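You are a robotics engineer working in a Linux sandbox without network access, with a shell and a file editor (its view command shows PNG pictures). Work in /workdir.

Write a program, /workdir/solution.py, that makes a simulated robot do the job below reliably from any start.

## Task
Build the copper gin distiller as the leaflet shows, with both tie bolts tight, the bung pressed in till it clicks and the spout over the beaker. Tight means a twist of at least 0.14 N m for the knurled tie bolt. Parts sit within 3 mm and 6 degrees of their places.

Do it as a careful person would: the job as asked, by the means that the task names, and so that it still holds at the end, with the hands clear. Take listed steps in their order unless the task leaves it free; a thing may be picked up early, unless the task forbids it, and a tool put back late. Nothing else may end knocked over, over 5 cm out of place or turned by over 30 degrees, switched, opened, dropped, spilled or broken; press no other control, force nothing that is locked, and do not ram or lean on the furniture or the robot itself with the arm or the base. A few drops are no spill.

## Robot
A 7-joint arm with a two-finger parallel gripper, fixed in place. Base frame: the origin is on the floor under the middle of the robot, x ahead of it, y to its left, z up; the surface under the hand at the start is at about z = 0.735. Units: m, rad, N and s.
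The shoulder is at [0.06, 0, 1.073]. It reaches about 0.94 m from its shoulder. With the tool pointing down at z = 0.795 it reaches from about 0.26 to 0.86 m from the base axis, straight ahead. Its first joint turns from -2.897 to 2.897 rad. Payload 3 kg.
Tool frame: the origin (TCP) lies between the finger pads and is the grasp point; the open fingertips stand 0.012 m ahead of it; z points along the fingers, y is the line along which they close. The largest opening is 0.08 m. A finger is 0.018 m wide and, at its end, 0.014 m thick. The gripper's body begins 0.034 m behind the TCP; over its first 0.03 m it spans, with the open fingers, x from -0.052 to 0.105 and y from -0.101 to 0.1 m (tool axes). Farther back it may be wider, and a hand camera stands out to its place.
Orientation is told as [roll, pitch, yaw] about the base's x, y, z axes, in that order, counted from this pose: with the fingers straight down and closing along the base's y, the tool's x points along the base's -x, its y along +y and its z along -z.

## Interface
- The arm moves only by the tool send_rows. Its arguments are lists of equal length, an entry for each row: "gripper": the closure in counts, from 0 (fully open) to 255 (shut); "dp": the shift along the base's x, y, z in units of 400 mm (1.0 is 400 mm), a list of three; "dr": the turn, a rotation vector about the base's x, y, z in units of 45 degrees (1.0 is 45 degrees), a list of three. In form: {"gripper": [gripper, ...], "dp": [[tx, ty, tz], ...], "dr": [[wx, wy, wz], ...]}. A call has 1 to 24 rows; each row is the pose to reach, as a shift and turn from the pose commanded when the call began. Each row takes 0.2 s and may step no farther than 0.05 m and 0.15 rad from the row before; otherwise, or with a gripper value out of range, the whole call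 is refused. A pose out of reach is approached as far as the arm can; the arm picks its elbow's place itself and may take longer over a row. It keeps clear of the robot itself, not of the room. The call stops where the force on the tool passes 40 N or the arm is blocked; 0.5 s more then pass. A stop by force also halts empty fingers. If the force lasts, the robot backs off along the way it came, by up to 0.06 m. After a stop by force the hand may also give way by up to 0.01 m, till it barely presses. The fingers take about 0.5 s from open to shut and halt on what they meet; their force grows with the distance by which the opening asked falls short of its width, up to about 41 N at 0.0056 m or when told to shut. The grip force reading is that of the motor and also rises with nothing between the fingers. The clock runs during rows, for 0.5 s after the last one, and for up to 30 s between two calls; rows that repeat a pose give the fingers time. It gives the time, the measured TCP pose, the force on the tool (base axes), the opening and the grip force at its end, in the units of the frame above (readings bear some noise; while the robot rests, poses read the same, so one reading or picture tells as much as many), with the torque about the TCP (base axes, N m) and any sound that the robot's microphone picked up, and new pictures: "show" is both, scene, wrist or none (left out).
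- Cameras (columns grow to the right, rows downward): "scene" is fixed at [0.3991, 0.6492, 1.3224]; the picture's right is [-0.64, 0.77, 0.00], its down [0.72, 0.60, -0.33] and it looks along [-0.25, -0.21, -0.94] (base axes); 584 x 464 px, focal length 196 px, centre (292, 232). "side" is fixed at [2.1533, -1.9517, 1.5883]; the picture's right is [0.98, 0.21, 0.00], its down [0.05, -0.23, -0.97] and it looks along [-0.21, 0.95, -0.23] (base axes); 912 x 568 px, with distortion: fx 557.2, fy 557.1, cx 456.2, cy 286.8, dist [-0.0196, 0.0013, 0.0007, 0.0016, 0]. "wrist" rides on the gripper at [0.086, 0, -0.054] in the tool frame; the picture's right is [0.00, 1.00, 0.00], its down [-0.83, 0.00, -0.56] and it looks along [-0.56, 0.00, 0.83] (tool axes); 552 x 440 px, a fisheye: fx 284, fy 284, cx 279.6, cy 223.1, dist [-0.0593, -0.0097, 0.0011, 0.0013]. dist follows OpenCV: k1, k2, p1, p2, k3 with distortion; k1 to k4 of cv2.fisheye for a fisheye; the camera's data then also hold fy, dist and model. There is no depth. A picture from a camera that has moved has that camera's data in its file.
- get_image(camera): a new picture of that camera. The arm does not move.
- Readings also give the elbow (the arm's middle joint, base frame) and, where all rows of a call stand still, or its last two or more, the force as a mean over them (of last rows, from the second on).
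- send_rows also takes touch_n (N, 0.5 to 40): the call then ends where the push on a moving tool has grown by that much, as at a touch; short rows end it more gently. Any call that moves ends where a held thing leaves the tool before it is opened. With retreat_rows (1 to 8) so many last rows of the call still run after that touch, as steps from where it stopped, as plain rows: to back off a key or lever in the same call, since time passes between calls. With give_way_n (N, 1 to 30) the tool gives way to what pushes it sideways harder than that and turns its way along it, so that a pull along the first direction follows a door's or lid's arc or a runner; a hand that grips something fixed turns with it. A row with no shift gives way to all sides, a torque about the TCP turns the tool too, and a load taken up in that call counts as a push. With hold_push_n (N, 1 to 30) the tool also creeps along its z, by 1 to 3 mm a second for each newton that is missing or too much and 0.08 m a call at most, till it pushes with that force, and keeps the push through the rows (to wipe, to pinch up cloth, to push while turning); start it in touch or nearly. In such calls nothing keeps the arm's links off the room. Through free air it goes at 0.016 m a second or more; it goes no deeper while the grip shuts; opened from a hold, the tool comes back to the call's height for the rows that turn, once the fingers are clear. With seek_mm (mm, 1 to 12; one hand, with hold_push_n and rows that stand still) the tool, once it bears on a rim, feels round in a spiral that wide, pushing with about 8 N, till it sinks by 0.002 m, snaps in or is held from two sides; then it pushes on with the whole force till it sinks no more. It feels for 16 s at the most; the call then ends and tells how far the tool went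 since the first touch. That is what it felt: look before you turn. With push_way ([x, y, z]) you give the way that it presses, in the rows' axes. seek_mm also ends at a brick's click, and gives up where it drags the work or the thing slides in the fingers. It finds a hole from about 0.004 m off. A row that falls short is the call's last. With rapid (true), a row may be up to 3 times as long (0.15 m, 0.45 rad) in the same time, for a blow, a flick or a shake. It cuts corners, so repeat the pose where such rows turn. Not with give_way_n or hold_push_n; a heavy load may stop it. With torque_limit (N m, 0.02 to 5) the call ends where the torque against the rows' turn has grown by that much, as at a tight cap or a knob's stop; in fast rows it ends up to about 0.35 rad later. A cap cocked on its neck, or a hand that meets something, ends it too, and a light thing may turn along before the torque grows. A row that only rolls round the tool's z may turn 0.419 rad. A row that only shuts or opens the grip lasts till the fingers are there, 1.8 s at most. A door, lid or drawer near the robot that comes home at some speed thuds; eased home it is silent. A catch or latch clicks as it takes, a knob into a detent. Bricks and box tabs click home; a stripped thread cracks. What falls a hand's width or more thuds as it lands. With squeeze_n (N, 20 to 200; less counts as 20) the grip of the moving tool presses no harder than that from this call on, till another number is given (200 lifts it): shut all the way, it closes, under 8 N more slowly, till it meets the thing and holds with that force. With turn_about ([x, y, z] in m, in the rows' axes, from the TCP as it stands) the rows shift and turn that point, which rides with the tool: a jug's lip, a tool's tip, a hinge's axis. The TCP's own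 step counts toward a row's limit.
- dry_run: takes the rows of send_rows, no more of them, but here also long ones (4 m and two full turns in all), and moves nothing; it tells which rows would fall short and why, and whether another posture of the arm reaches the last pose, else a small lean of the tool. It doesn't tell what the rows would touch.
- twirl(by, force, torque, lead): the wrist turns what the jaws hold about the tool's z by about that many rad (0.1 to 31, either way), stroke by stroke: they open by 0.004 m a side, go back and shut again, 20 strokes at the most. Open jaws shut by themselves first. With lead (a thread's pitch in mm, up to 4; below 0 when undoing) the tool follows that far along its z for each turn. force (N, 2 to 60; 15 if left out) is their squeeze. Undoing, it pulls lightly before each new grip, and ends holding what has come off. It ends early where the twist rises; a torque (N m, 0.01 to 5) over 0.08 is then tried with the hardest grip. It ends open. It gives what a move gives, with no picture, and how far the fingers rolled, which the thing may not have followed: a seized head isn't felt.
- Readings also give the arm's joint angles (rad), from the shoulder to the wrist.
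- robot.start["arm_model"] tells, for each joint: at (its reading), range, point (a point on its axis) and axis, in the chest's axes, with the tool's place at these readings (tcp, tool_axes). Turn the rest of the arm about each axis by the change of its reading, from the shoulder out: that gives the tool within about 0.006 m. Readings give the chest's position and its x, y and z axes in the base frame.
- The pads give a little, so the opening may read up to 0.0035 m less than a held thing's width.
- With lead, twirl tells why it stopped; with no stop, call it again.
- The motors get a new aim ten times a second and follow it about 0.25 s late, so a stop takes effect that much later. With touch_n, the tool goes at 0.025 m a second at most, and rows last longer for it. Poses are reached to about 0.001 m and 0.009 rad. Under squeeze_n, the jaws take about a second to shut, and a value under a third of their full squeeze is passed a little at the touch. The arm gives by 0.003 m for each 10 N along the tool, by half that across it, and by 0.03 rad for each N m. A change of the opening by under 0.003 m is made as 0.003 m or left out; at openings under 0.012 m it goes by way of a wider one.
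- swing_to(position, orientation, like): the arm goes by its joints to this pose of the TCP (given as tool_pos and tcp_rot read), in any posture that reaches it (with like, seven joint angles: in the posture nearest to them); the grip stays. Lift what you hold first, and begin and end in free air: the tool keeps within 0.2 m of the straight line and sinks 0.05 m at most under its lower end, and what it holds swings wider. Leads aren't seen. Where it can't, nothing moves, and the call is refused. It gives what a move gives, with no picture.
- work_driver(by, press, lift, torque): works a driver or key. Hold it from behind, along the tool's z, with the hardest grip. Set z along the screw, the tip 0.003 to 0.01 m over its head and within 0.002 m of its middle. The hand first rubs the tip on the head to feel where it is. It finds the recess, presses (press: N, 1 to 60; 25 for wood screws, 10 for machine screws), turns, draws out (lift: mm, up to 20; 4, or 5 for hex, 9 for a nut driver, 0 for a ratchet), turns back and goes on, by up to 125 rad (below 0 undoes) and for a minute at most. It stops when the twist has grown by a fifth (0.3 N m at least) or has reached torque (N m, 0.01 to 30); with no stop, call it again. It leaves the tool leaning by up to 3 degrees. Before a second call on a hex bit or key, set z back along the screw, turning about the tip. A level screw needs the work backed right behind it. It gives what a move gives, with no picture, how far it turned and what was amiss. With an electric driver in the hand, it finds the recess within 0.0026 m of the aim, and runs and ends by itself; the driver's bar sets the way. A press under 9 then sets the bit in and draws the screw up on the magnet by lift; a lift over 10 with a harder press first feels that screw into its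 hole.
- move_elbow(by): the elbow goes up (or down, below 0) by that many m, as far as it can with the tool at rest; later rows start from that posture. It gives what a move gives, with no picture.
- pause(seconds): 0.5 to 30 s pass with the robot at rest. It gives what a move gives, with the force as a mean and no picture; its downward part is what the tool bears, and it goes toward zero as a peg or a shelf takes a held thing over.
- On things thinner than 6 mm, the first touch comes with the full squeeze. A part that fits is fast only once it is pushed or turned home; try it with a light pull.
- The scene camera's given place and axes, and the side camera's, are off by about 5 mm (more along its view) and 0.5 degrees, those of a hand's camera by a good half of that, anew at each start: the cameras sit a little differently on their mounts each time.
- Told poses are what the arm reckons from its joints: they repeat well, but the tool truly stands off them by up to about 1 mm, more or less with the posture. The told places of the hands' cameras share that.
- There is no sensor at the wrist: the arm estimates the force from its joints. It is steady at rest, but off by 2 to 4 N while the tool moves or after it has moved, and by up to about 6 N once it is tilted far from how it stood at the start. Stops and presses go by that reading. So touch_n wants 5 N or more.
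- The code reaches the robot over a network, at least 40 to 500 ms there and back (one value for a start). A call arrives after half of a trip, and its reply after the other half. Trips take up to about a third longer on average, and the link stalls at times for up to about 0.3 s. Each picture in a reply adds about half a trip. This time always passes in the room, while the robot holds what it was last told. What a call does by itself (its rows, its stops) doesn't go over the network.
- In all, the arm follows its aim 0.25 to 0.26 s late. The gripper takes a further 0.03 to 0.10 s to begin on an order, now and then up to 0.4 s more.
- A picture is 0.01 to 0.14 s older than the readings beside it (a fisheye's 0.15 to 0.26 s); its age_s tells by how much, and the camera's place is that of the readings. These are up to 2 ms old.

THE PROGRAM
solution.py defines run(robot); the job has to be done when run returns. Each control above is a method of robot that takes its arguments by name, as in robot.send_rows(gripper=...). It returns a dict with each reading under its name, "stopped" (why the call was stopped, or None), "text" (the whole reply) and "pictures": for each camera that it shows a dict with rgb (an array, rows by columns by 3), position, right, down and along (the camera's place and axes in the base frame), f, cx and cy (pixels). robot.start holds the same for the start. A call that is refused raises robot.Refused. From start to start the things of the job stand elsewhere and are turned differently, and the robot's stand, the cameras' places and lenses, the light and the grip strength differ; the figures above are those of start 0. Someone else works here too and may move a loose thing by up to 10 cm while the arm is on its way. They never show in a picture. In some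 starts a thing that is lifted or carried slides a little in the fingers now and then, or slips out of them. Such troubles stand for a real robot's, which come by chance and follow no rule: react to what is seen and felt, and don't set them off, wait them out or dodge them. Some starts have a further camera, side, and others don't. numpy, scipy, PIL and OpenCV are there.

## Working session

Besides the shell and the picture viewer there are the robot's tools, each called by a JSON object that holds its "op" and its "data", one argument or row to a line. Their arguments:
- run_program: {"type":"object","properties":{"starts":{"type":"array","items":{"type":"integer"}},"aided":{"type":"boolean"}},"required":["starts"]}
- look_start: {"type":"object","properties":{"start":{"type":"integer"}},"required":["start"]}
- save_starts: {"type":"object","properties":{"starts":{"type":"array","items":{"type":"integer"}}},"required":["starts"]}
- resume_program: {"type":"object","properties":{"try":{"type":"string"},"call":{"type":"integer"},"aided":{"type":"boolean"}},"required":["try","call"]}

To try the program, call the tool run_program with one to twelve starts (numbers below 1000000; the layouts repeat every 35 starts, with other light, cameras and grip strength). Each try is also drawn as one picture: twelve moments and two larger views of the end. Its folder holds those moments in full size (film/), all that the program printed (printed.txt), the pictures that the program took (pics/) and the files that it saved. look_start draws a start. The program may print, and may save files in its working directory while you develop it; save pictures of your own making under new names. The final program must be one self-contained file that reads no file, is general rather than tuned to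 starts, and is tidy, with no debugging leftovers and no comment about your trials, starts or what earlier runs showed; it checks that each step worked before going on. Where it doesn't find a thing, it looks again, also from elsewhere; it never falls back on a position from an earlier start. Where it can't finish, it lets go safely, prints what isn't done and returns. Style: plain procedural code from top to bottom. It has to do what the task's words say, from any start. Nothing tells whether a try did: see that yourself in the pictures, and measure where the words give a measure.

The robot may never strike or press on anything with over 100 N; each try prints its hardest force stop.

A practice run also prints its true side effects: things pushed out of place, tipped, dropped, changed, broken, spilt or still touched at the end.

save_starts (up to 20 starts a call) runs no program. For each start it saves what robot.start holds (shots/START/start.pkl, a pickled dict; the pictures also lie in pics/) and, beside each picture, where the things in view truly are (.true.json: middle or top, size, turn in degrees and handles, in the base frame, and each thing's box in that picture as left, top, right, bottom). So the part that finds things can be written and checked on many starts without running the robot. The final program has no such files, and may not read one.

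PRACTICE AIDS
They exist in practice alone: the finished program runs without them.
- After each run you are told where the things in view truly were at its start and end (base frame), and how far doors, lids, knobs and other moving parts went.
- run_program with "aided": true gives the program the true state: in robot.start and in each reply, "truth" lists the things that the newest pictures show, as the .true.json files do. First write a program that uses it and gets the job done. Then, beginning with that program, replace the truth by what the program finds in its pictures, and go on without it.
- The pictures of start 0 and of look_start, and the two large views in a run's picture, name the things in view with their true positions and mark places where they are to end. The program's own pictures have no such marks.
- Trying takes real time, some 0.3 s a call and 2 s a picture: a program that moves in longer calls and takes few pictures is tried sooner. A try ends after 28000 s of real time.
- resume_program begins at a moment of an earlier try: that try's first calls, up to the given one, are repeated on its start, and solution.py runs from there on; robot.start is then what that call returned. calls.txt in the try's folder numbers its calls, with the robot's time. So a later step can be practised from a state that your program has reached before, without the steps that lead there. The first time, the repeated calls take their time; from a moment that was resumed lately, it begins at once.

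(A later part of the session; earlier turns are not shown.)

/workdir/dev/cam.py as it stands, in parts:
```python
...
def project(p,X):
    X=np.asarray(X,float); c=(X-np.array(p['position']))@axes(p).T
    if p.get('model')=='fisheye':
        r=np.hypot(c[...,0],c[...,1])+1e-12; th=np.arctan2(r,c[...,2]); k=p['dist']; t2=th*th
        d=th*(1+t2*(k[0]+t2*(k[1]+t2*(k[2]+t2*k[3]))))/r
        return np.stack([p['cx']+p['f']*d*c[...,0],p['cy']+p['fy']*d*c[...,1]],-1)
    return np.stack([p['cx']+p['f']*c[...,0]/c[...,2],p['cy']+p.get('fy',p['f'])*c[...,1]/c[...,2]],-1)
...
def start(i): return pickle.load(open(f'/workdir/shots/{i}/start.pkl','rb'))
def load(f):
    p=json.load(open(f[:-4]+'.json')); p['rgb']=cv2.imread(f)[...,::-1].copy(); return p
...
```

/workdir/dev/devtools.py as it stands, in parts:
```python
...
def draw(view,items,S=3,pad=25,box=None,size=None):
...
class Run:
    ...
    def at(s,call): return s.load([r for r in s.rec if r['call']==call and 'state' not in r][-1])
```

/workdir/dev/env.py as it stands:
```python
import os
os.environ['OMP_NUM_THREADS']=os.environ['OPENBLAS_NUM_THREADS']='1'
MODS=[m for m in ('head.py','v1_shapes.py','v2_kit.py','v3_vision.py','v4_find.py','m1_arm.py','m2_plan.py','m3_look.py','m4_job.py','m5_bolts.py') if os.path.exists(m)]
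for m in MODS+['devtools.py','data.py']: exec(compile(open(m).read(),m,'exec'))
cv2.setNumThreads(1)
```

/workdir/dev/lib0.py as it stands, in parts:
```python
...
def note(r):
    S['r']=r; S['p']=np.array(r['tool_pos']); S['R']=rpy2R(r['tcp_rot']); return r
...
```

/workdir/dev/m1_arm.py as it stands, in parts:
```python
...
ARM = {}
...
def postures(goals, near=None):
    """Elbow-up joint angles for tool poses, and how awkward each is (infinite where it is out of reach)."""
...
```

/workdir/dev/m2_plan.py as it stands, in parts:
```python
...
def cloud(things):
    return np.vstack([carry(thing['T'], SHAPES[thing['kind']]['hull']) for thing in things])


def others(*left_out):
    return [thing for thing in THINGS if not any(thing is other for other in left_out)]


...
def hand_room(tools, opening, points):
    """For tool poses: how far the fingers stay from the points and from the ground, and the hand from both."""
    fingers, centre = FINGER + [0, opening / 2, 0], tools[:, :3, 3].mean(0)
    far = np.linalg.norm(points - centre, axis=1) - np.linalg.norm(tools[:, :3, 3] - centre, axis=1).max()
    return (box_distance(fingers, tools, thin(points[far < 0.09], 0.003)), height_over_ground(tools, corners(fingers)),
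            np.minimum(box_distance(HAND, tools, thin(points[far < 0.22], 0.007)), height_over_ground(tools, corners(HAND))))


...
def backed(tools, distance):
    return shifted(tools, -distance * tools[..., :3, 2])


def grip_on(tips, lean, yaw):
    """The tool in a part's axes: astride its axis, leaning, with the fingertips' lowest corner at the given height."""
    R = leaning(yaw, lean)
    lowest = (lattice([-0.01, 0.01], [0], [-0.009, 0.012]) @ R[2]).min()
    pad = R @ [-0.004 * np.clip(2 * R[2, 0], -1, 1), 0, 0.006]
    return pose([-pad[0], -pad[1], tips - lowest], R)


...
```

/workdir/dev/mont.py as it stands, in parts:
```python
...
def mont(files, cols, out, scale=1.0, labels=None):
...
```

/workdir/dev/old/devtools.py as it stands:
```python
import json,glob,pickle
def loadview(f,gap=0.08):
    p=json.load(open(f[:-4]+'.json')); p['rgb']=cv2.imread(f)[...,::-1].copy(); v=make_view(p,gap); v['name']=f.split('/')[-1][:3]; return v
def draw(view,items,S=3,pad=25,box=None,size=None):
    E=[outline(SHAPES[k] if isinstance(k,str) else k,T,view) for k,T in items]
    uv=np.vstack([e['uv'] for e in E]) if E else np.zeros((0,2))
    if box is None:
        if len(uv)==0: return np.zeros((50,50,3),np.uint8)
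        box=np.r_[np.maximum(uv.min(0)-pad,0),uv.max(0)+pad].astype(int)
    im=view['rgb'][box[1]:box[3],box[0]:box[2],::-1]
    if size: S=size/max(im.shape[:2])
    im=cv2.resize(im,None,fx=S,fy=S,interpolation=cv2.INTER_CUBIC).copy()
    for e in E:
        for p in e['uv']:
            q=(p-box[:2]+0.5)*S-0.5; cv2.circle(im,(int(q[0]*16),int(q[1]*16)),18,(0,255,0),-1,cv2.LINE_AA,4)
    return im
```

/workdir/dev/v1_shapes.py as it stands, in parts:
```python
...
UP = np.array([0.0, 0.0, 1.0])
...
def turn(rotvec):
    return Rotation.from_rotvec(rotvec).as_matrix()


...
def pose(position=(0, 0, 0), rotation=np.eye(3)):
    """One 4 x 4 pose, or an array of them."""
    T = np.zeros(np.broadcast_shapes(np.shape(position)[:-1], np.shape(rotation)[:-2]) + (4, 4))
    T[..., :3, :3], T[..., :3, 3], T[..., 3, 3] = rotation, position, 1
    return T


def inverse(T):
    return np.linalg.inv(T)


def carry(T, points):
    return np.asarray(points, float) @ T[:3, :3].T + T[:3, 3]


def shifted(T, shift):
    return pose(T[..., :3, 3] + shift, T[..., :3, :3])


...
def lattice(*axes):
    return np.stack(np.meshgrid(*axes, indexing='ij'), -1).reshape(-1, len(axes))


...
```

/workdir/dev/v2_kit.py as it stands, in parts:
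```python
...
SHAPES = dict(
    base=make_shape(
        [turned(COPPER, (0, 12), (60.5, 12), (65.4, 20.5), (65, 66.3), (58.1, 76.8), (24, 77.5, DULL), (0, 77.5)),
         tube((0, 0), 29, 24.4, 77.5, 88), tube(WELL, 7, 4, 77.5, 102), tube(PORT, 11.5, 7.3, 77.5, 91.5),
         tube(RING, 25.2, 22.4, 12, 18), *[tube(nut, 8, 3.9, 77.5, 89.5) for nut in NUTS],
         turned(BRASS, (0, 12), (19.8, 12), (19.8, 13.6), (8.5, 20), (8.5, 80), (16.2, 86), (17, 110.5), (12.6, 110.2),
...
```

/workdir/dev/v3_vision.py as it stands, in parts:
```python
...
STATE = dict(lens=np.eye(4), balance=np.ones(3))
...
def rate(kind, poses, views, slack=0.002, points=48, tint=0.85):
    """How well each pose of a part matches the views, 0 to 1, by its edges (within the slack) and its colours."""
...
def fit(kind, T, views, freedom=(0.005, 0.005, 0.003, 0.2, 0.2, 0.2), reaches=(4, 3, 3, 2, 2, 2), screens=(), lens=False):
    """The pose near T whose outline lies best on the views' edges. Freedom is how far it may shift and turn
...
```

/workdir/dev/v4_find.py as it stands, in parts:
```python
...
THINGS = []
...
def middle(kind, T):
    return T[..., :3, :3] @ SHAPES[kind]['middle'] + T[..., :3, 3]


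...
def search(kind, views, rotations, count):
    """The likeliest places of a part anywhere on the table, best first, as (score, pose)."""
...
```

View /workdir/dev/m1.png

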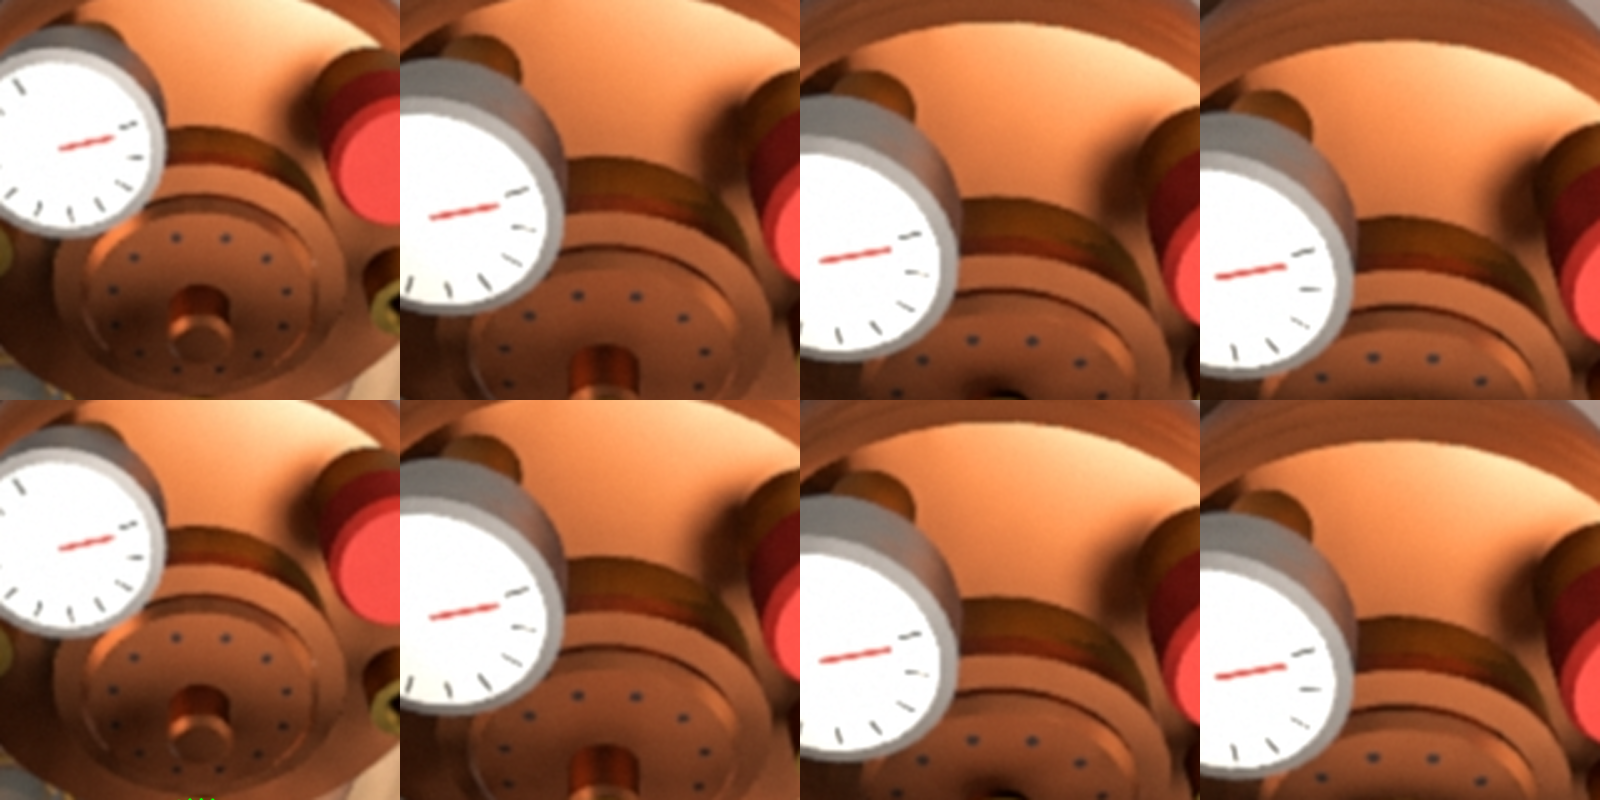

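```bash
cd /workdir/dev; cat > tmp.py <<'E'
exec(open('env.py').read())
R=Run('018_start6'); ims=[]
for c in (195,201,203,207):
    v=R.at(c); t=[t for t in THINGS if t['kind']=='cap' and ('hold' in t or c==195)]
    ims.append(draw(v,[],box=(220,260,340,380),size=300)); 
    ims.append(draw(v,[('cap',x['T']) for x in t],box=(220,260,340,380),size=300))
cv2.imwrite('m1.png',np.vstack([np.hstack(ims[0::2]),np.hstack(ims[1::2])]))
E
python tmp.py
```

```text
(no output)
```

View /workdir/dev/m1.png

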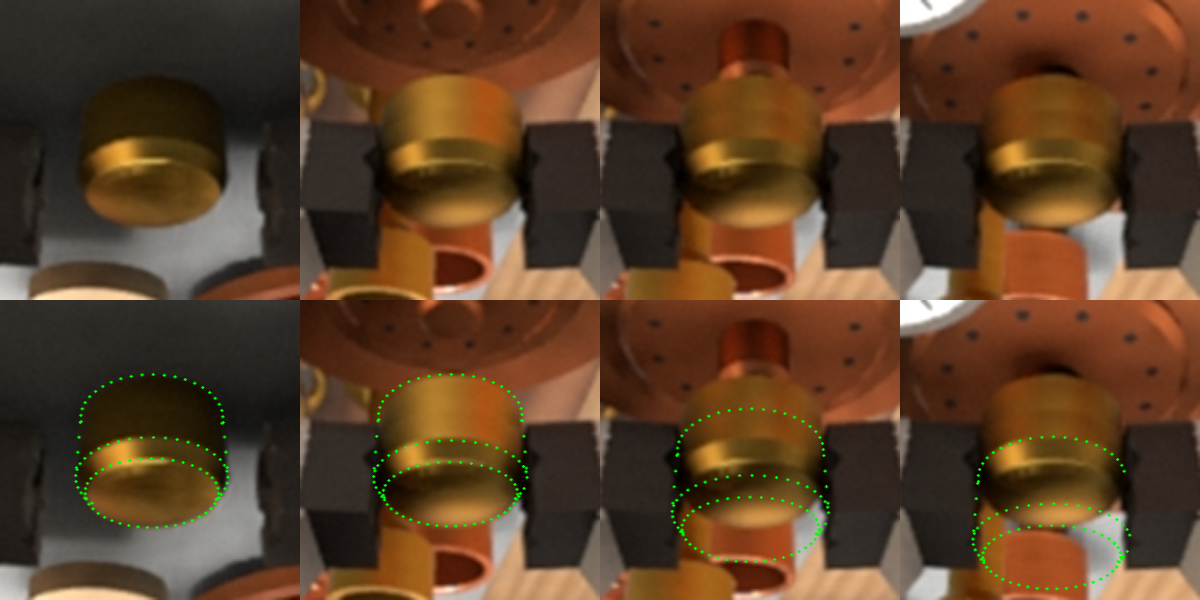

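```bash
cd /workdir/dev; python - <<'E'
import re,glob,ast
for f in sorted(glob.glob('../runs/01[238]_start*/log.txt')):
    for l in open(f):
        m=re.search(r'hold (\w+) ([\d.]+) d (\[.*?\]) rot (\[.*?\])',l)
        if m and m[1]!='bolt' and not ('018_start6' in f and m[1]=='cap'):
            d,r=ast.literal_eval(m[3]),ast.literal_eval(m[4])
            if max(map(abs,d))>1.0 or max(map(abs,r))>1.8: print(f.split('/')[2],l.strip())
E
grep -h "drift" ../runs/018_start*/log.txt | cut -c1-100 | head -40; sed -n 60,72p ../runs/018_start2/calls.txt | cut -c1-200; ls ../runs/018_start2; grep -c . ../runs/018_start2/printed.txt
```

```text
012_start0 [90 187s] hold thermometer 0.7 d [-1.8, 0.2, 1.3] rot [0.0, -1.1, 0.2]
012_start0 [161 312s] hold cap 0.56 d [-1.7, 0.6, 0.6] rot [0.1, -0.7, -0.4]
012_start0 [284 515s] hold cap 0.75 d [-0.0, -0.1, -0.3] rot [0.0, 2.0, 0.0]
012_start3 [91 183s] hold thermometer 0.7 d [0.4, -0.1, 4.1] rot [-0.1, 0.4, -0.0]
012_start3 [313 523s] hold glass 0.67 d [-1.0, 0.5, 1.3] rot [-0.1, 0.4, -0.3]
012_start5 [92 190s] hold thermometer 0.63 d [-2.4, 0.6, 1.2] rot [0.1, -1.8, 0.3]
012_start5 [98 199s] hold thermometer 0.67 d [0.2, -0.0, -0.3] rot [0.0, -2.0, -0.0]
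012_start5 [227 412s] hold cap 0.52 d [0.5, 0.5, -0.5] rot [0.5, 2.0, -0.2]
012_start5 [290 512s] hold cap 0.38 d [0.7, 0.2, -0.4] rot [0.2, 3.6, 0.2]
012_start5 [312 547s] hold glass 0.68 d [-0.4, 0.4, 1.2] rot [0.0, 1.3, 0.3]
013_start3 [356 585s] hold basket 0.6 d [-2.4, 0.0, 0.8] rot [-0.4, -3.3, -0.1]
013_start3 [376 621s] hold head 0.54 d [-1.1, 0.1, 2.1] rot [-1.0, 0.9, 1.6]
018_start0 [89 184s] hold thermometer 0.67 d [0.2, 0.1, 3.8] rot [0.2, 0.0, -0.2]
018_start5 [92 187s] hold thermometer 0.54 d [-2.1, 0.3, 0.9] rot [0.2, -1.4, 0.0]
018_start5 [224 396s] hold cap 0.49 d [0.1, 0.4, 0.3] rot [-0.1, 4.1, 0.1]
018_start5 [226 398s] hold cap 0.41 d [-0.5, 0.2, 0.6] rot [0.1, -3.2, 0.0]
018_start5 [307 532s] hold glass 0.69 d [-0.2, 0.3, 1.2] rot [0.5, 0.2, 0.1]
018_start5 [350 600s] hold basket 0.65 d [-1.2, -0.1, 0.7] rot [-0.0, -1.5, 0.1]
018_start6 [90 194s] hold thermometer 0.65 d [-2.6, 0.0, 1.1] rot [0.4, -1.6, -0.2]
018_start6 [100 210s] hold thermometer 0.66 d [-2.0, -0.0, 0.9] rot [-0.1, -3.5, 0.1]
018_start7 [99 219s] hold thermometer 0.72 d [-2.1, 0.3, 0.8] rot [0.2, -1.9, 0.0]
018_start7 [230 459s] hold cap 0.41 d [-1.1, 0.3, 0.5] rot [-0.1, 0.7, -0.3]
018_start7 [272 534s] hold plate 0.57 d [-1.2, 0.3, 0.8] rot [0.3, -0.8, 0.0]
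018_start7 [356 678s] hold basket 0.6 d [-1.8, 0.1, 1.2] rot [0.0, -1.2, 0.2]
018_start7 [711 1711s] hold pipe 0.55 d [-1.9, 0.6, -0.6] rot [-1.0, -3.2, -0.2]
018_start7 [717 1720s] hold pipe 0.66 d [-5.0, 0.6, 0.7] rot [-0.8, -12.1, -0.1]
018_start7 [721 1726s] hold pipe 0.69 d [-5.1, -1.1, -0.8] rot [2.0, -10.3, 0.0]
018_start7 [725 1734s] hold pipe 0.69 d [0.6, 0.7, 2.1] rot [-1.1, 1.4, -0.5]
018_start7 [729 1741s] hold pipe 0.7 d [-1.6, 0.6, 0.1] rot [-0.7, -1.7, -0.1]
018_start7 [733 1747s] hold pipe 0.7 d [0.9, 0.2, 1.8] rot [-0.5, 3.4, -0.3]
018_start7 [737 1752s] hold pipe 0.71 d [-2.2, -1.1, 1.9] rot [1.4, -1.6, 0.2]
[127 253s] REPORT drift [-0.71, 0.12, 0.68, -0.02, -0.57, 0.08, 0.39]
[128 255s] REPORT drift after [-0.08, -0.0, 0.07, 0.0, -0.05, -0.0, 0.03]
[10 24s] REPORT drift [-0.79, 0.04, 0.78, -0.01, -0.18, 0.02, 0.13]
[11 26s] REPORT drift after [-0.07, 0.0, 0.07, -0.0, -0.02, 0.01, 0.02]
[366 702s] REPORT drift [0.73, 0.1, -0.76, 0.02, 0.39, -0.06, -0.26]
[367 705s] REPORT drift after [0.04, 0.0, -0.04, -0.0, 0.02, 0.0, -0.02]
60 126.2 s send_rows
61 126.4 s get_image
62 128.2 s send_rows
63 129.7 s send_rows
64 131.0 s send_rows
65 134.9 s send_rows
66 138.8 s send_rows
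67 143.8 s send_rows
68 144.0 s get_image
69 147.7 s send_rows
70 147.9 s get_image
71 149.1 s send_rows
72 150.1 s send_rows
calls.txt
film
film.png
log.txt
pics
printed.txt
rec.pkl
solution.py
2
```

```bash
cd /workdir/dev; cat > tmp.py <<'E'
exec(open('env.py').read())
R=Run('018_start1'); r=[r for r in R.rec if r['tag']=='state'][-1]; R.load(r)
t=[t for t in THINGS if t['kind']=='thermometer'][0]
print(ARM['points'][0], t['T'][:3,3], [(x['kind'],np.round((inverse(STATE['mat'])@x['T'])[:3,3]*1000)) for x in THINGS if x['kind'] in('box','bin','condenser')])
points=cloud(others(t))
for tips in (23,26):
  for lean in range(-60,61,10):
    tools=t['T']@np.array([grip_on(tips/1000,np.radians(lean),y) for y in np.arange(24)*np.pi/12])
    f,tp,h=hand_room(tools,0.041,points); q,a=postures(tools); q2,a2=postures(backed(tools,0.07))
    print(tips,lean,''.join('F' if f[i]<0.0005 else 'T' if tp[i]<0.0005 else 'H' if h[i]<0.004 else 'r' if not np.isfinite(a[i]) else 's' if not np.isfinite(a2[i]) else '.' for i in range(24)))
print(ARM['limits'])
E
python tmp.py
```

```text
[ 0.06     -0.000012  1.073   ] [0.78315746 0.14812066 0.73448164] [('bin', array([-616.,  131.,   -9.])), ('box', array([482., 200.,  -9.])), ('condenser', array([484., -53.,  -0.]))]
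23 -60 HHHHHHHHHHHHHHHHHHHHHHHr
23 -50 HHHHHHHHHHHHHHHHHHHHHHHr
23 -40 HHHHHHHHHHHHHHHHHHHHHHHs
23 -30 HHHHHHHHHHHHHHHHHHHHHHHH
23 -20 HHHHHHHHHHHHHHHHHHHHHHHH
23 -10 HHHHHHHHHHHHHHHHHHHHHHHH
23 0 HHHHHHHHHHHHHHHHHHHHHHHH
23 10 HHHHHHHHHHHHHHHHHHHHHHHH
23 20 HHHHHHHHHHHHHHHHHHHHHHHH
23 30 HHHHHHHHHHHHHHHHHHHHHHHH
23 40 HHHHHHHHHHHHHHHHHHHHHHHH
23 50 HHHHHHHHHHHHHHHHHHHHHHHH
23 60 HHHHHHHHHHHHHHHHHHHHHHHH
26 -60 HHHHHHHHHHHHHHHHHHHHHHHr
26 -50 HHHHHHHHHHHHHHHHHHHHHHHr
26 -40 HHHHHHHHHHHHHHHHHHHHHHHs
26 -30 HHHHHHHHHHHHHHHHHHHHHHHH
26 -20 HHHHHHHHHHHHHHHHHHHHHHHH
26 -10 HHHHHHHHHHHHHHHHHHHHHHHH
26 0 HHHHHHHHHHHHHHHHHHHHHHHH
26 10 HHHHHHHHHHHHHHHHHHHHHHHH
26 20 HHHHHHHHHHHHHHHHHHHHHHHH
26 30 HHHHHHHHHHHHHHHHHHHHHHHH
26 40 HHHHHHHHHHHHHHHHHHHHHHHH
26 50 HHHHHHHHHHHHHHHHHHHHHHHH
26 60 HHHHHHHHHHHHHHHHHHHHHHHH
[[-2.86234  2.86234]
 [-1.72788  1.72788]
 [-2.86234  2.86234]
 [ 0.10472  3.03687]
 [-2.86234  2.86234]
 [-0.57596  3.12414]
 [-3.64774  2.07694]]
```

```bash
cd /workdir/dev; cat > tmp.py <<'E'
exec(open('env.py').read())
R=Run('018_start7'); ims=[]
for c in (410,431,440,444,456,461):
    v=R.at(c); t=[t for t in THINGS if t['kind']=='bolt' and 'hold' in t]; t=max(t,key=lambda t:(not t.get('placed'),(inverse(STATE['mat'])@t['T'])[1,3]))
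    p=project(v,t['T'][:3,3][None])[0].astype(int); box=(p[0]-40,p[1]-45,p[0]+40,p[1]+75)
    ims.append(draw(v,[],box=box,size=390)); 
    ims.append(draw(v,[('bolt',t['T']),('base',THINGS[0]['T'])],box=box,size=390))
cv2.imwrite('m1.png',np.vstack([np.hstack(ims[0::2]),np.hstack(ims[1::2])]))
E
python tmp.py
```

```text
(no output)
```

View /workdir/dev/m1.png

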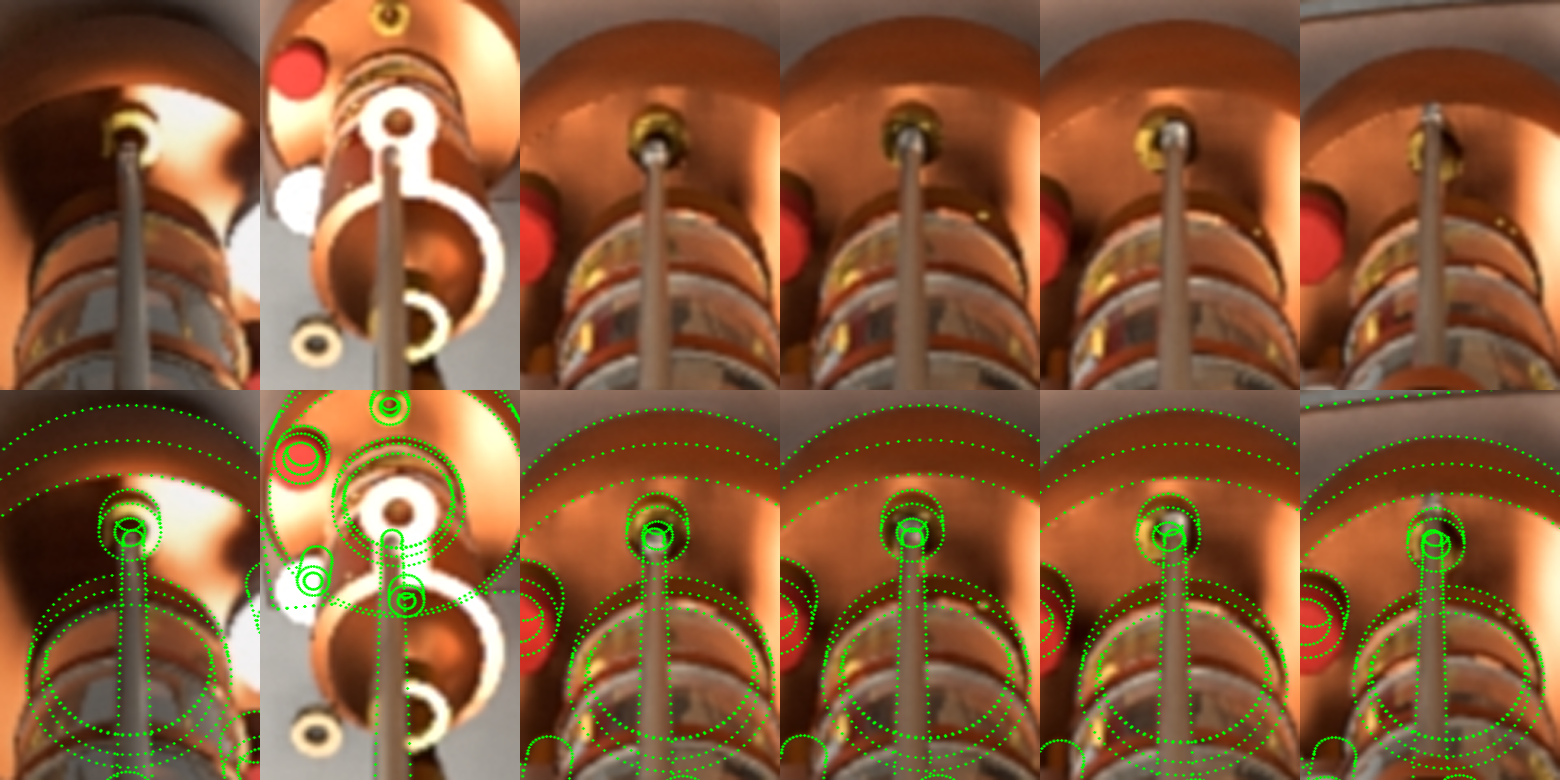

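```bash
cd /workdir/dev
cat > t_hold.py <<'E'
exec(open('env.py').read())
import re,ast,sys
def holdsets(name):
    R=Run(name); lines=open(R.dir+'/log.txt').read().splitlines(); out=[]; new=True
    for l in lines:
        if 'confirm' in l: new=True
        m=re.match(r'\[(\d+) .*hold (\w+) ([\d.]+) d (\[.*?\]) rot (\[.*?\])',l)
        if not m: continue
        c,k=int(m[1]),m[2]; r=[r for r in R.rec if r['call']==c and r['tag']=='still']
        if not r: continue
        r=r[0]; t=[t for t in r['things'] if t['kind']==k and 'hold' in t and not t.get('placed')]
        t=min(t,key=lambda t:np.abs(r['tool']@t['hold']-t['T']).max())
        if new:
            d,rot=np.array(ast.literal_eval(m[4]))/1000,turn(np.radians(ast.literal_eval(m[5])))
            R0=rot.T@t['hold'][:3,:3]; h0=pose(middle(k,t['hold'])-d-R0@SHAPES[k]['middle'],R0); out.append((k,h0,[])); new=False
        out[-1][2].append(r)
    return R,out
if __name__=='__main__':
  for name in ('018_start0','018_start5','018_start6','018_start7'):
    R,sets=holdsets(name)
    for k,h0,recs in sets:
        row=f'{name[-1]} {k:11s}'
        for r in recs[:2]:
            v=R.load(r); v['gap']-=float(sys.argv[1]); tool=r['tool']; T=tool@h0; kk='knob' if k=='bolt' else k
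            free=fit(kk,T,[v],(0.003,0.003,0.003,0,0,0),(3,2,2,2))
            d=(inverse(tool)@free)[:3,3]-h0[:3,3]
            s=np.arange(-4,12.1,0.5); sc=rate(kk,shifted(T,-s[:,None]/1000*UP),[v],0.0007,232,0); sc2=rate(kk,shifted(T,-s[:,None]/1000*UP),[v],0.0007,232,0.85)
            far=np.abs(s)>1.6
            row+=f' | d {d[0]*1e3:4.1f} {d[1]*1e3:4.1f} {d[2]*1e3:4.1f} near {sc[~far].max():.2f} at {s[~far][sc[~far].argmax()]:4.1f} far {sc[far].max()/sc[~far].max():.2f} {sc2[far].max()/sc2[~far].max():.2f} at {s[far][sc[far].argmax()]:4.1f}'
        print(row)
E
python t_hold.py 0.003
```

```text
0 beaker      | d -0.3  0.1 -0.2 near 0.00 at -1.5 far nan nan at -4.0 | d  0.1  0.1  0.0 near 0.37 at -0.5 far 0.99 0.99 at -2.5
0 thermometer | d -0.0 -0.0  0.0 near 0.00 at -1.5 far nan nan at -4.0 | d  0.4 -0.0 -0.1 near 0.14 at -1.5 far 1.35 1.59 at -2.5
0 bung        | d  0.0  0.0 -0.0 near 0.00 at -1.5 far nan nan at -4.0 | d  0.2 -0.0 -0.2 near 0.04 at -1.5 far 2.93 3.29 at -4.0
0 plate       | d -0.0 -0.0  0.0 near 0.00 at -1.5 far nan nan at -4.0 | d  0.3 -0.1 -0.5 near 0.23 at  1.5 far 0.95 0.99 at  2.0
0 cap         | d -0.0 -0.0 -0.0 near 0.00 at -1.5 far nan nan at -4.0 | d  0.5  0.3 -0.8 near 0.03 at -1.5 far 2.81 2.94 at -3.5
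0 glass       | d  0.0 -0.0  0.0 near 0.00 at -1.5 far nan nan at -4.0 | d  0.2  0.2  0.0 near 0.15 at  1.5 far 2.46 3.11 at 11.5
0 plate       | d  0.0  0.0 -0.0 near 0.00 at -1.5 far nan nan at -4.0 | d -0.1 -0.1  0.1 near 0.13 at -1.5 far 1.40 1.26 at 10.5
0 cap         | d  0.0 -0.0 -0.0 near 0.00 at -1.5 far nan nan at -4.0 | d -0.4  0.1  0.2 near 0.00 at -1.5 far inf inf at 11.5
0 glass       | d -0.0 -0.0  0.0 near 0.00 at -1.5 far nan nan at -4.0 | d -0.3  0.1  0.5 near 0.17 at  1.5 far 2.26 3.25 at 10.0
0 plate       | d  0.0  0.0  0.0 near 0.00 at -1.5 far nan nan at -4.0 | d  0.2 -0.1  0.4 near 0.17 at  1.5 far 1.22 1.26 at -4.0
5 beaker      | d -0.3  0.3 -0.1 near 0.57 at -0.5 far 0.91 0.91 at -2.0 | d -0.4  0.5  0.2 near 0.55 at  0.0 far 0.90 0.90 at -2.0
5 thermometer | d  0.4  0.3 -0.6 near 0.51 at  0.0 far 0.34 0.29 at -2.0 | d -0.2  0.4  0.3 near 0.54 at  0.0 far 0.43 0.38 at -2.0
5 bung        | d -0.3  0.4  0.6 near 0.64 at  0.5 far 0.49 0.43 at  2.0 | d -0.1  0.5  0.8 near 0.60 at  1.0 far 0.60 0.59 at  2.0
5 plate       | d  0.2  0.4 -0.1 near 0.63 at  0.0 far 0.48 0.47 at  2.0 | d -0.0  0.6 -0.1 near 0.44 at  0.0 far 0.55 0.54 at -2.0
5 cap         | d -0.5  0.4 -0.4 near 0.49 at -1.0 far 0.64 0.59 at -2.0 | d  0.0  0.5  0.0 near 0.42 at  0.0 far 0.50 0.42 at -4.0
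5 glass       | d -0.0  0.2  0.3 near 0.66 at  1.0 far 0.91 0.73 at  2.0 | d  0.7  0.3 -0.3 near 0.71 at  0.5 far 0.82 0.70 at  2.0
5 plate       | d -0.3  0.3  0.8 near 0.55 at  0.5 far 0.77 0.76 at  2.0 | d -0.3  0.6  0.7 near 0.56 at  0.5 far 0.80 0.75 at  9.0
5 cap         | d -0.4  0.4  0.5 near 0.46 at  0.0 far 0.33 0.26 at  4.0 | d -0.2  0.5  0.6 near 0.35 at  0.5 far 0.29 0.24 at -3.0
5 glass       | d  0.8  0.3 -0.7 near 0.66 at  0.0 far 0.80 0.54 at  2.0 | d  0.9  0.1 -0.7 near 0.70 at  0.5 far 0.85 0.58 at  2.0
5 plate       | d -0.3  0.7  0.7 near 0.54 at  0.5 far 0.43 0.38 at -4.0 | d -0.2  0.6  0.4 near 0.56 at  0.0 far 0.47 0.48 at  4.0
5 cap         | d -0.4  0.4  0.2 near 0.60 at  0.0 far 0.44 0.32 at 12.0 | d -0.1  0.2  0.2 near 0.64 at  0.5 far 0.45 0.33 at 12.0
5 glass       | d  0.0  0.1  0.7 near 0.69 at  1.0 far 0.85 0.72 at  2.0 | d -0.1 -0.2  0.6 near 0.67 at  1.0 far 0.95 0.70 at  2.0
5 chamber     | d  0.3  0.3 -0.4 near 0.61 at  0.0 far 0.56 0.51 at -2.0 | d  0.3  0.4 -0.2 near 0.64 at  0.0 far 0.63 0.66 at  2.0
5 basket      | d  0.5 -0.0 -0.2 near 0.63 at  0.0 far 0.75 0.76 at -2.0 | d  0.7  0.4 -0.4 near 0.65 at  0.5 far 0.76 0.75 at -2.0
5 head        | d  0.2  0.4  0.4 near 0.50 at  0.5 far 0.57 0.57 at  2.0 | d -0.0  0.2  0.3 near 0.54 at  0.5 far 0.52 0.54 at  2.0
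5 bolt        | d  0.6  0.8  0.1 near 0.51 at  0.5 far 0.70 0.74 at  2.0 | d  0.4  0.5  0.0 near 0.55 at  0.5 far 0.54 0.52 at  2.0
5 bolt        | d  0.7  0.3 -0.3 near 0.37 at  0.5 far 0.37 0.35 at  2.0 | d  0.5  0.1 -0.3 near 0.39 at  0.0 far 0.28 0.28 at  2.0
5 condenser   | d -0.1  0.2  0.3 near 0.56 at  0.0 far 0.68 0.65 at -2.0 | d -0.1  0.2  0.3 near 0.57 at  0.0 far 0.68 0.66 at  2.0
5 pipe        | d  1.0  0.2 -0.2 near 0.62 at -0.5 far 0.96 0.98 at  2.5 | d  0.8  0.3 -0.5 near 0.55 at  1.5 far 1.01 1.07 at 11.0
6 beaker      | d -0.4  0.0  0.9 near 0.65 at  1.0 far 0.97 0.97 at  2.0 | d -0.7  0.1  0.6 near 0.65 at  0.5 far 0.87 0.86 at  2.0
6 thermometer | d -0.8  0.2  0.2 near 0.57 at -0.5 far 0.55 0.49 at -2.0 | d -0.5  0.2  0.4 near 0.59 at  0.0 far 0.48 0.49 at  2.0
6 bung        | d -0.9  0.1  0.7 near 0.66 at  0.0 far 0.69 0.63 at  2.0 | d -0.4 -0.0  0.1 near 0.61 at -0.5 far 0.69 0.60 at 11.0
6 plate       | d  0.1 -0.0 -0.3 near 0.63 at -0.5 far 0.66 0.58 at -2.0 | d -0.0  0.1 -0.1 near 0.62 at -0.5 far 0.74 0.72 at -2.0
6 cap         | d -0.9  0.2  0.7 near 0.41 at  0.0 far 0.49 0.33 at 11.5 | d -0.6  0.1  0.8 near 0.32 at  0.0 far 0.72 0.66 at 11.5
7 beaker      | d  0.0  0.3 -0.4 near 0.55 at -0.5 far 0.91 0.91 at -2.0 | d  0.2  0.3 -0.3 near 0.54 at -0.5 far 0.87 0.86 at -2.0
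7 thermometer | d -0.0  0.4 -0.3 near 0.67 at  0.0 far 0.61 0.59 at -2.0 | d  0.2  0.2 -0.2 near 0.60 at  0.0 far 0.42 0.38 at  2.0
7 bung        | d -0.4  0.5  0.1 near 0.59 at  0.0 far 0.51 0.47 at -2.0 | d  0.2  0.0  0.1 near 0.61 at  0.0 far 0.59 0.41 at 12.0
7 plate       | d  0.0  0.3 -0.6 near 0.66 at -0.5 far 0.71 0.65 at -2.0 | d  0.2  0.4 -0.5 near 0.61 at -0.5 far 0.69 0.73 at  5.0
7 cap         | d -0.3  0.5  0.2 near 0.50 at  0.0 far 0.46 0.45 at 11.0 | d -0.1  0.5  0.2 near 0.40 at  0.0 far 0.55 0.53 at  2.0
7 glass       | d -0.7  0.3  0.3 near 0.73 at  0.0 far 0.76 0.93 at -2.0 | d -0.3  0.1 -0.2 near 0.74 at -0.5 far 0.83 0.84 at -2.0
7 plate       | d  0.1  0.4 -0.1 near 0.74 at -0.5 far 0.53 0.52 at -2.0 | d -0.2  0.4 -0.5 near 0.71 at -0.5 far 0.65 0.64 at -2.0
7 cap         | d -1.0  0.3  0.4 near 0.34 at -0.5 far 0.63 0.56 at 10.0 | d -0.4  0.5  0.3 near 0.33 at  0.0 far 0.58 0.49 at 11.5
7 glass       | d  0.8  0.2 -1.1 near 0.67 at -0.5 far 0.77 0.86 at -2.0 | d  0.7  0.2 -0.9 near 0.68 at  0.0 far 0.78 0.77 at  2.0
7 plate       | d -0.6  0.4  0.4 near 0.51 at -0.5 far 0.74 0.73 at -2.0 | d -0.4  0.0  0.3 near 0.58 at -0.5 far 0.80 0.71 at -2.0
7 cap         | d -0.9  0.1  0.5 near 0.40 at  0.0 far 0.75 0.67 at  4.5 | d -0.5 -0.1  0.5 near 0.34 at  0.0 far 0.49 0.41 at 12.0
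7 glass       | d  0.0  0.3 -0.2 near 0.67 at  0.0 far 0.76 0.98 at  2.0 | d  0.1  0.2 -0.2 near 0.67 at  0.0 far 0.88 0.78 at  2.0
7 chamber     | d -0.7  0.4  0.4 near 0.63 at  0.0 far 0.65 0.64 at  2.0 | d -0.2  0.5  0.3 near 0.71 at  0.5 far 0.78 0.78 at  2.0
7 basket      | d  0.3  0.5 -0.0 near 0.59 at -0.5 far 0.88 0.78 at -2.0 | d  0.6  0.4 -0.7 near 0.63 at -0.5 far 0.87 0.78 at -2.0
7 head        | d -0.3  0.3 -0.2 near 0.53 at -0.5 far 0.67 0.66 at -2.0 | d -0.1  0.2 -0.2 near 0.55 at  0.0 far 0.55 0.54 at -2.0
7 bolt        | d  0.6  0.3  0.5 near 0.60 at  1.0 far 0.71 0.71 at  2.0 | d  0.1  0.4  0.7 near 0.57 at  1.0 far 0.57 0.58 at  2.0
7 bolt        | d  0.7  0.2 -0.8 near 0.47 at -0.5 far 0.21 0.20 at -2.0 | d  1.2  0.2 -1.2 near 0.46 at -0.5 far 0.26 0.24 at -2.0
7 condenser   | d -0.5 -0.1  0.6 near 0.47 at  0.5 far 0.67 0.65 at 12.0 | d -0.4 -0.1  0.5 near 0.49 at  0.0 far 0.67 0.64 at  2.0
7 pipe        | d  0.4 -0.1 -0.9 near 0.49 at  1.0 far 0.95 1.03 at  8.5 | d  0.5  0.0 -1.3 near 0.39 at  1.5 far 1.10 1.19 at  6.0/workdir/dev/t_hold.py:29: RuntimeWarning: invalid value encountered in scalar divide
  row+=f' | d {d[0]*1e3:4.1f} {d[1]*1e3:4.1f} {d[2]*1e3:4.1f} near {sc[~far].max():.2f} at {s[~far][sc[~far].argmax()]:4.1f} far {sc[far].max()/sc[~far].max():.2f} {sc2[far].max()/sc2[~far].max():.2f} at {s[far][sc[far].argmax()]:4.1f}'
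/workdir/dev/t_hold.py:29: RuntimeWarning: divide by zero encountered in scalar divide
  row+=f' | d {d[0]*1e3:4.1f} {d[1]*1e3:4.1f} {d[2]*1e3:4.1f} near {sc[~far].max():.2f} at {s[~far][sc[~far].argmax()]:4.1f} far {sc[far].max()/sc[~far].max():.2f} {sc2[far].max()/sc2[~far].max():.2f} at {s[far][sc[far].argmax()]:4.1f}'
```

```bash
cd /workdir/dev; cat t_grip.py; cat cam.py | head -40; python - <<'E'
import pickle,json
for s in range(35):
    d=pickle.load(open(f'../shots/{s}/start.pkl','rb'))
    p=d['pictures']['scene']; import numpy as np
    print(s,np.round(d['tool_pos'],2),np.round(p['position'],2),round(p['f']),round(np.linalg.norm(np.subtract(p['position'],d['tool_pos'])),2),'side' in d['pictures'])
E
```

```text
exec(open('env.py').read())
import sys
SEATS=[('beaker',(125,-52,12)),('thermometer',(*WELL,77)),('bung',(*PORT,79.5))]
for k in range(3): SEATS+=[('plate',(0,0,84+33*k)),('cap',(0,0,97.3+33*k)),('glass',(0,0,93+33*k))]
SEATS+=[('chamber',(0,0,183)),('basket',(0,0,205)),('head',(0,0,219)),('bolt',(0,-46,89)),('bolt',(0,46,89)),('condenser',(125,0,89.2)),('pipe',(62.5,0,250))]
for s in map(int,sys.argv[1:]):
    learn_arm(pickle.load(open(f'../shots/{s}/start.pkl','rb')))
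    L,B,r=pickle.load(open(f'cal_{s}.pkl','rb')); STATE.update(lens=L,base=B)
    THINGS[:]=pickle.load(open(f'cand_{s}.pkl','rb'))+[dict(kind='bin',T=B@pose([-.616,.135,-.009])),dict(kind='box',T=r['box'])]
    line=f'{s} '; t0=time.time()
    for kind,p in SEATS:
        seat=B@pose(np.array(p)/1000)
        opts=[(choose_grip(t,seat),t) for t in THINGS if t['kind']==kind and not t.get('done')]
        (c,G),t=min(opts,key=lambda o:o[0][0])
        line+=f" {kind[:4]} {c:.1f}/{np.degrees(np.arcsin(-G[2,0])):.0f}"
        t['done']=True; t['T']=seat
    print(line,round(time.time()-t0),flush=True)
import numpy as np, pickle, json, cv2
def axes(p): return np.array([p['right'],p['down'],p['along']],float)
def project(p,X):
    X=np.asarray(X,float); c=(X-np.array(p['position']))@axes(p).T
    if p.get('model')=='fisheye':
        r=np.hypot(c[...,0],c[...,1])+1e-12; th=np.arctan2(r,c[...,2]); k=p['dist']; t2=th*th
        d=th*(1+t2*(k[0]+t2*(k[1]+t2*(k[2]+t2*k[3]))))/r
        return np.stack([p['cx']+p['f']*d*c[...,0],p['cy']+p['fy']*d*c[...,1]],-1)
    return np.stack([p['cx']+p['f']*c[...,0]/c[...,2],p['cy']+p.get('fy',p['f'])*c[...,1]/c[...,2]],-1)
def ray(p,uv):
    uv=np.asarray(uv,float)
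    x=(uv[...,0]-p['cx'])/p['f']; y=(uv[...,1]-p['cy'])/p.get('fy',p['f'])
    if p.get('model')=='fisheye':
        d=np.hypot(x,y)+1e-12; k=p['dist']; th=d.copy()
        for _ in range(20):
            t2=th*th; th=d/(1+t2*(k[0]+t2*(k[1]+t2*(k[2]+t2*k[3]))))
        c=np.stack([np.sin(th)*x/d,np.sin(th)*y/d,np.cos(th)],-1)
    else:
        c=np.stack([x,y,np.ones_like(x)],-1); c/=np.linalg.norm(c,axis=-1,keepdims=True)
    return c@axes(p)
def onz(p,uv,z):
    d=ray(p,uv); o=np.array(p['position']); return o+d*((z-o[2])/d[...,2])[...,None]
def tri(obs):
    A=np.zeros((3,3)); b=np.zeros(3)
    for p,uv in obs:
        d=ray(p,uv); M=np.eye(3)-np.outer(d,d); A+=M; b+=M@np.array(p['position'])
    return np.linalg.solve(A,b)
def start(i): return pickle.load(open(f'/workdir/shots/{i}/start.pkl','rb'))
def load(f):
    p=json.load(open(f[:-4]+'.json')); p['rgb']=cv2.imread(f)[...,::-1].copy(); return p
def ortho(p,x0,x1,y0,y1,z,res=0.001):
    xs=np.arange(x1,x0,-res); ys=np.arange(y1,y0,-res)
    X=np.stack(list(np.meshgrid(xs,ys,indexing='ij'))+[np.full((len(xs),len(ys)),z)],-1)
    uv=project(p,X).astype(np.float32)
    return cv2.remap(p['rgb'],uv[...,0],uv[...,1],cv2.INTER_CUBIC)
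0 [0.08 0.5  1.04] [0.4  0.65 1.32] 196 0.45 True
1 [0.39 0.14 1.13] [-0.44  1.44  2.22] 637 1.88 True
2 [0.1  0.42 1.12] [0.22 0.65 1.32] 196 0.33 True
3 [0.38 0.25 1.03] [ 0.05 -0.65  1.48] 243 1.06 True
4 [0.39 0.2  1.06] [0.6  1.51 2.2 ] 637 1.75 True
5 [0.47 0.08 1.09] [0.05 0.5  1.48] 201 0.71 True
6 [0.4  0.1  1.11] [ 0.22 -0.65  1.48] 254 0.85 True
7 [0.42 0.06 1.03] [ 0.05 -0.65  1.32] 248 0.85 True
8 [0.33 0.34 1.11] [ 0.4  -0.5   1.32] 223 0.87 True
9 [0.27 0.48 1.11] [ 0.22 -0.5   1.48] 270 1.05 True
10 [0.31 0.47 1.12] [ 0.4  -0.5   1.32] 214 0.99 True
11 [0.48 0.07 1.04] [0.22 0.65 1.32] 196 0.69 True
12 [ 0.45 -0.01  1.08] [0.05 0.5  1.32] 285 0.69 True
13 [ 0.39 -0.3   1.11] [0.22 0.65 1.48] 247 1.03 True
14 [0.35 0.44 1.04] [ 0.22 -0.5   1.48] 273 1.04 True
15 [0.36 0.39 1.03] [0.4  0.65 1.32] 205 0.39 True
16 [0.32 0.32 1.12] [ 0.4  -0.5   1.48] 239 0.9 True
17 [0.21 0.44 1.08] [-1.43  1.46  1.76] 637 2.05 True
18 [ 0.38 -0.2   1.07] [ 0.05 -0.5   1.48] 250 0.61 True
19 [0.35 0.44 1.04] [ 0.4  -0.5   1.48] 231 1.04 True
20 [0.17 0.44 1.05] [0.22 0.65 1.32] 210 0.35 True
21 [ 0.33 -0.36  1.08] [0.4  0.5  1.48] 258 0.95 True
22 [ 0.4  -0.18  1.05] [0.22 0.5  1.48] 232 0.83 True
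23 [0.39 0.29 1.04] [ 0.22 -0.5   1.48] 283 0.92 True
24 [0.5  0.04 1.12] [0.05 0.5  1.48] 290 0.74 True
25 [0.44 0.28 1.09] [0.4  0.65 1.48] 230 0.54 True
26 [ 0.4  -0.02  1.14] [0.05 0.5  1.32] 253 0.65 True
27 [0.34 0.35 1.07] [ 0.22 -0.65  1.48] 295 1.08 True
28 [0.4  0.22 1.09] [ 0.05 -0.5   1.48] 231 0.89 True
29 [0.13 0.46 1.08] [0.4  0.5  1.48] 290 0.48 True
30 [0.39 0.14 1.11] [0.4  0.5  1.48] 238 0.52 True
31 [0.48 0.09 1.04] [ 0.4  -0.5   1.32] 279 0.66 True
32 [0.39 0.37 1.07] [0.05 0.5  1.32] 290 0.45 True
33 [0.41 0.27 1.06] [0.4  0.65 1.32] 197 0.46 True
34 [0.05 0.45 1.06] [0.22 0.65 1.48] 211 0.49 True
```

```bash
cd /workdir/dev; cat > tmp.py <<'E'
exec(open('env.py').read())
import cam
H=np.array([[(-0.024,-0.102,-0.075),(0.024,0.102,-0.034)],[(-0.032,-0.104,-0.126),(0.032,0.104,-0.06)],[(-0.052,-0.025,-0.085),(0.106,0.025,-0.036)],[(-0.048,-0.09,-0.2),(0.048,0.09,-0.105)]])
ims=[]
for s in (0,15,20,32,33,1,4,12):
    d=cam.start(s); note(d); T=STATE['tool']; p=d['pictures']['scene']
    c=cam.project(p,carry(T,[0.0,0,-0.09])); r=p['f']*0.17/np.linalg.norm(T[:3,3]+[0,0,0.09]-p['position'])*1.15
    S=400/(2*r); M=np.array([[S,0,200-S*c[0]],[0,S,200-S*c[1]]]); im=cv2.warpAffine(p['rgb'][...,::-1].copy(),M,(400,400),flags=cv2.INTER_CUBIC)
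    for b,col in zip(H,[(0,255,0),(255,0,0),(0,255,255),(0,0,255)]):
        P=lattice(*b.T); uv=cam.project(p,carry(T,P))*S+M[:,2]
        for i in range(8):
            for j in range(i):
                if (P[i]!=P[j]).sum()==1: cv2.line(im,tuple(uv[i].astype(int)),tuple(uv[j].astype(int)),col,1,cv2.LINE_AA)
    ims.append(im)
mont(ims,4,'m1.png')
E
python tmp.py
```

```text
(no output)
```

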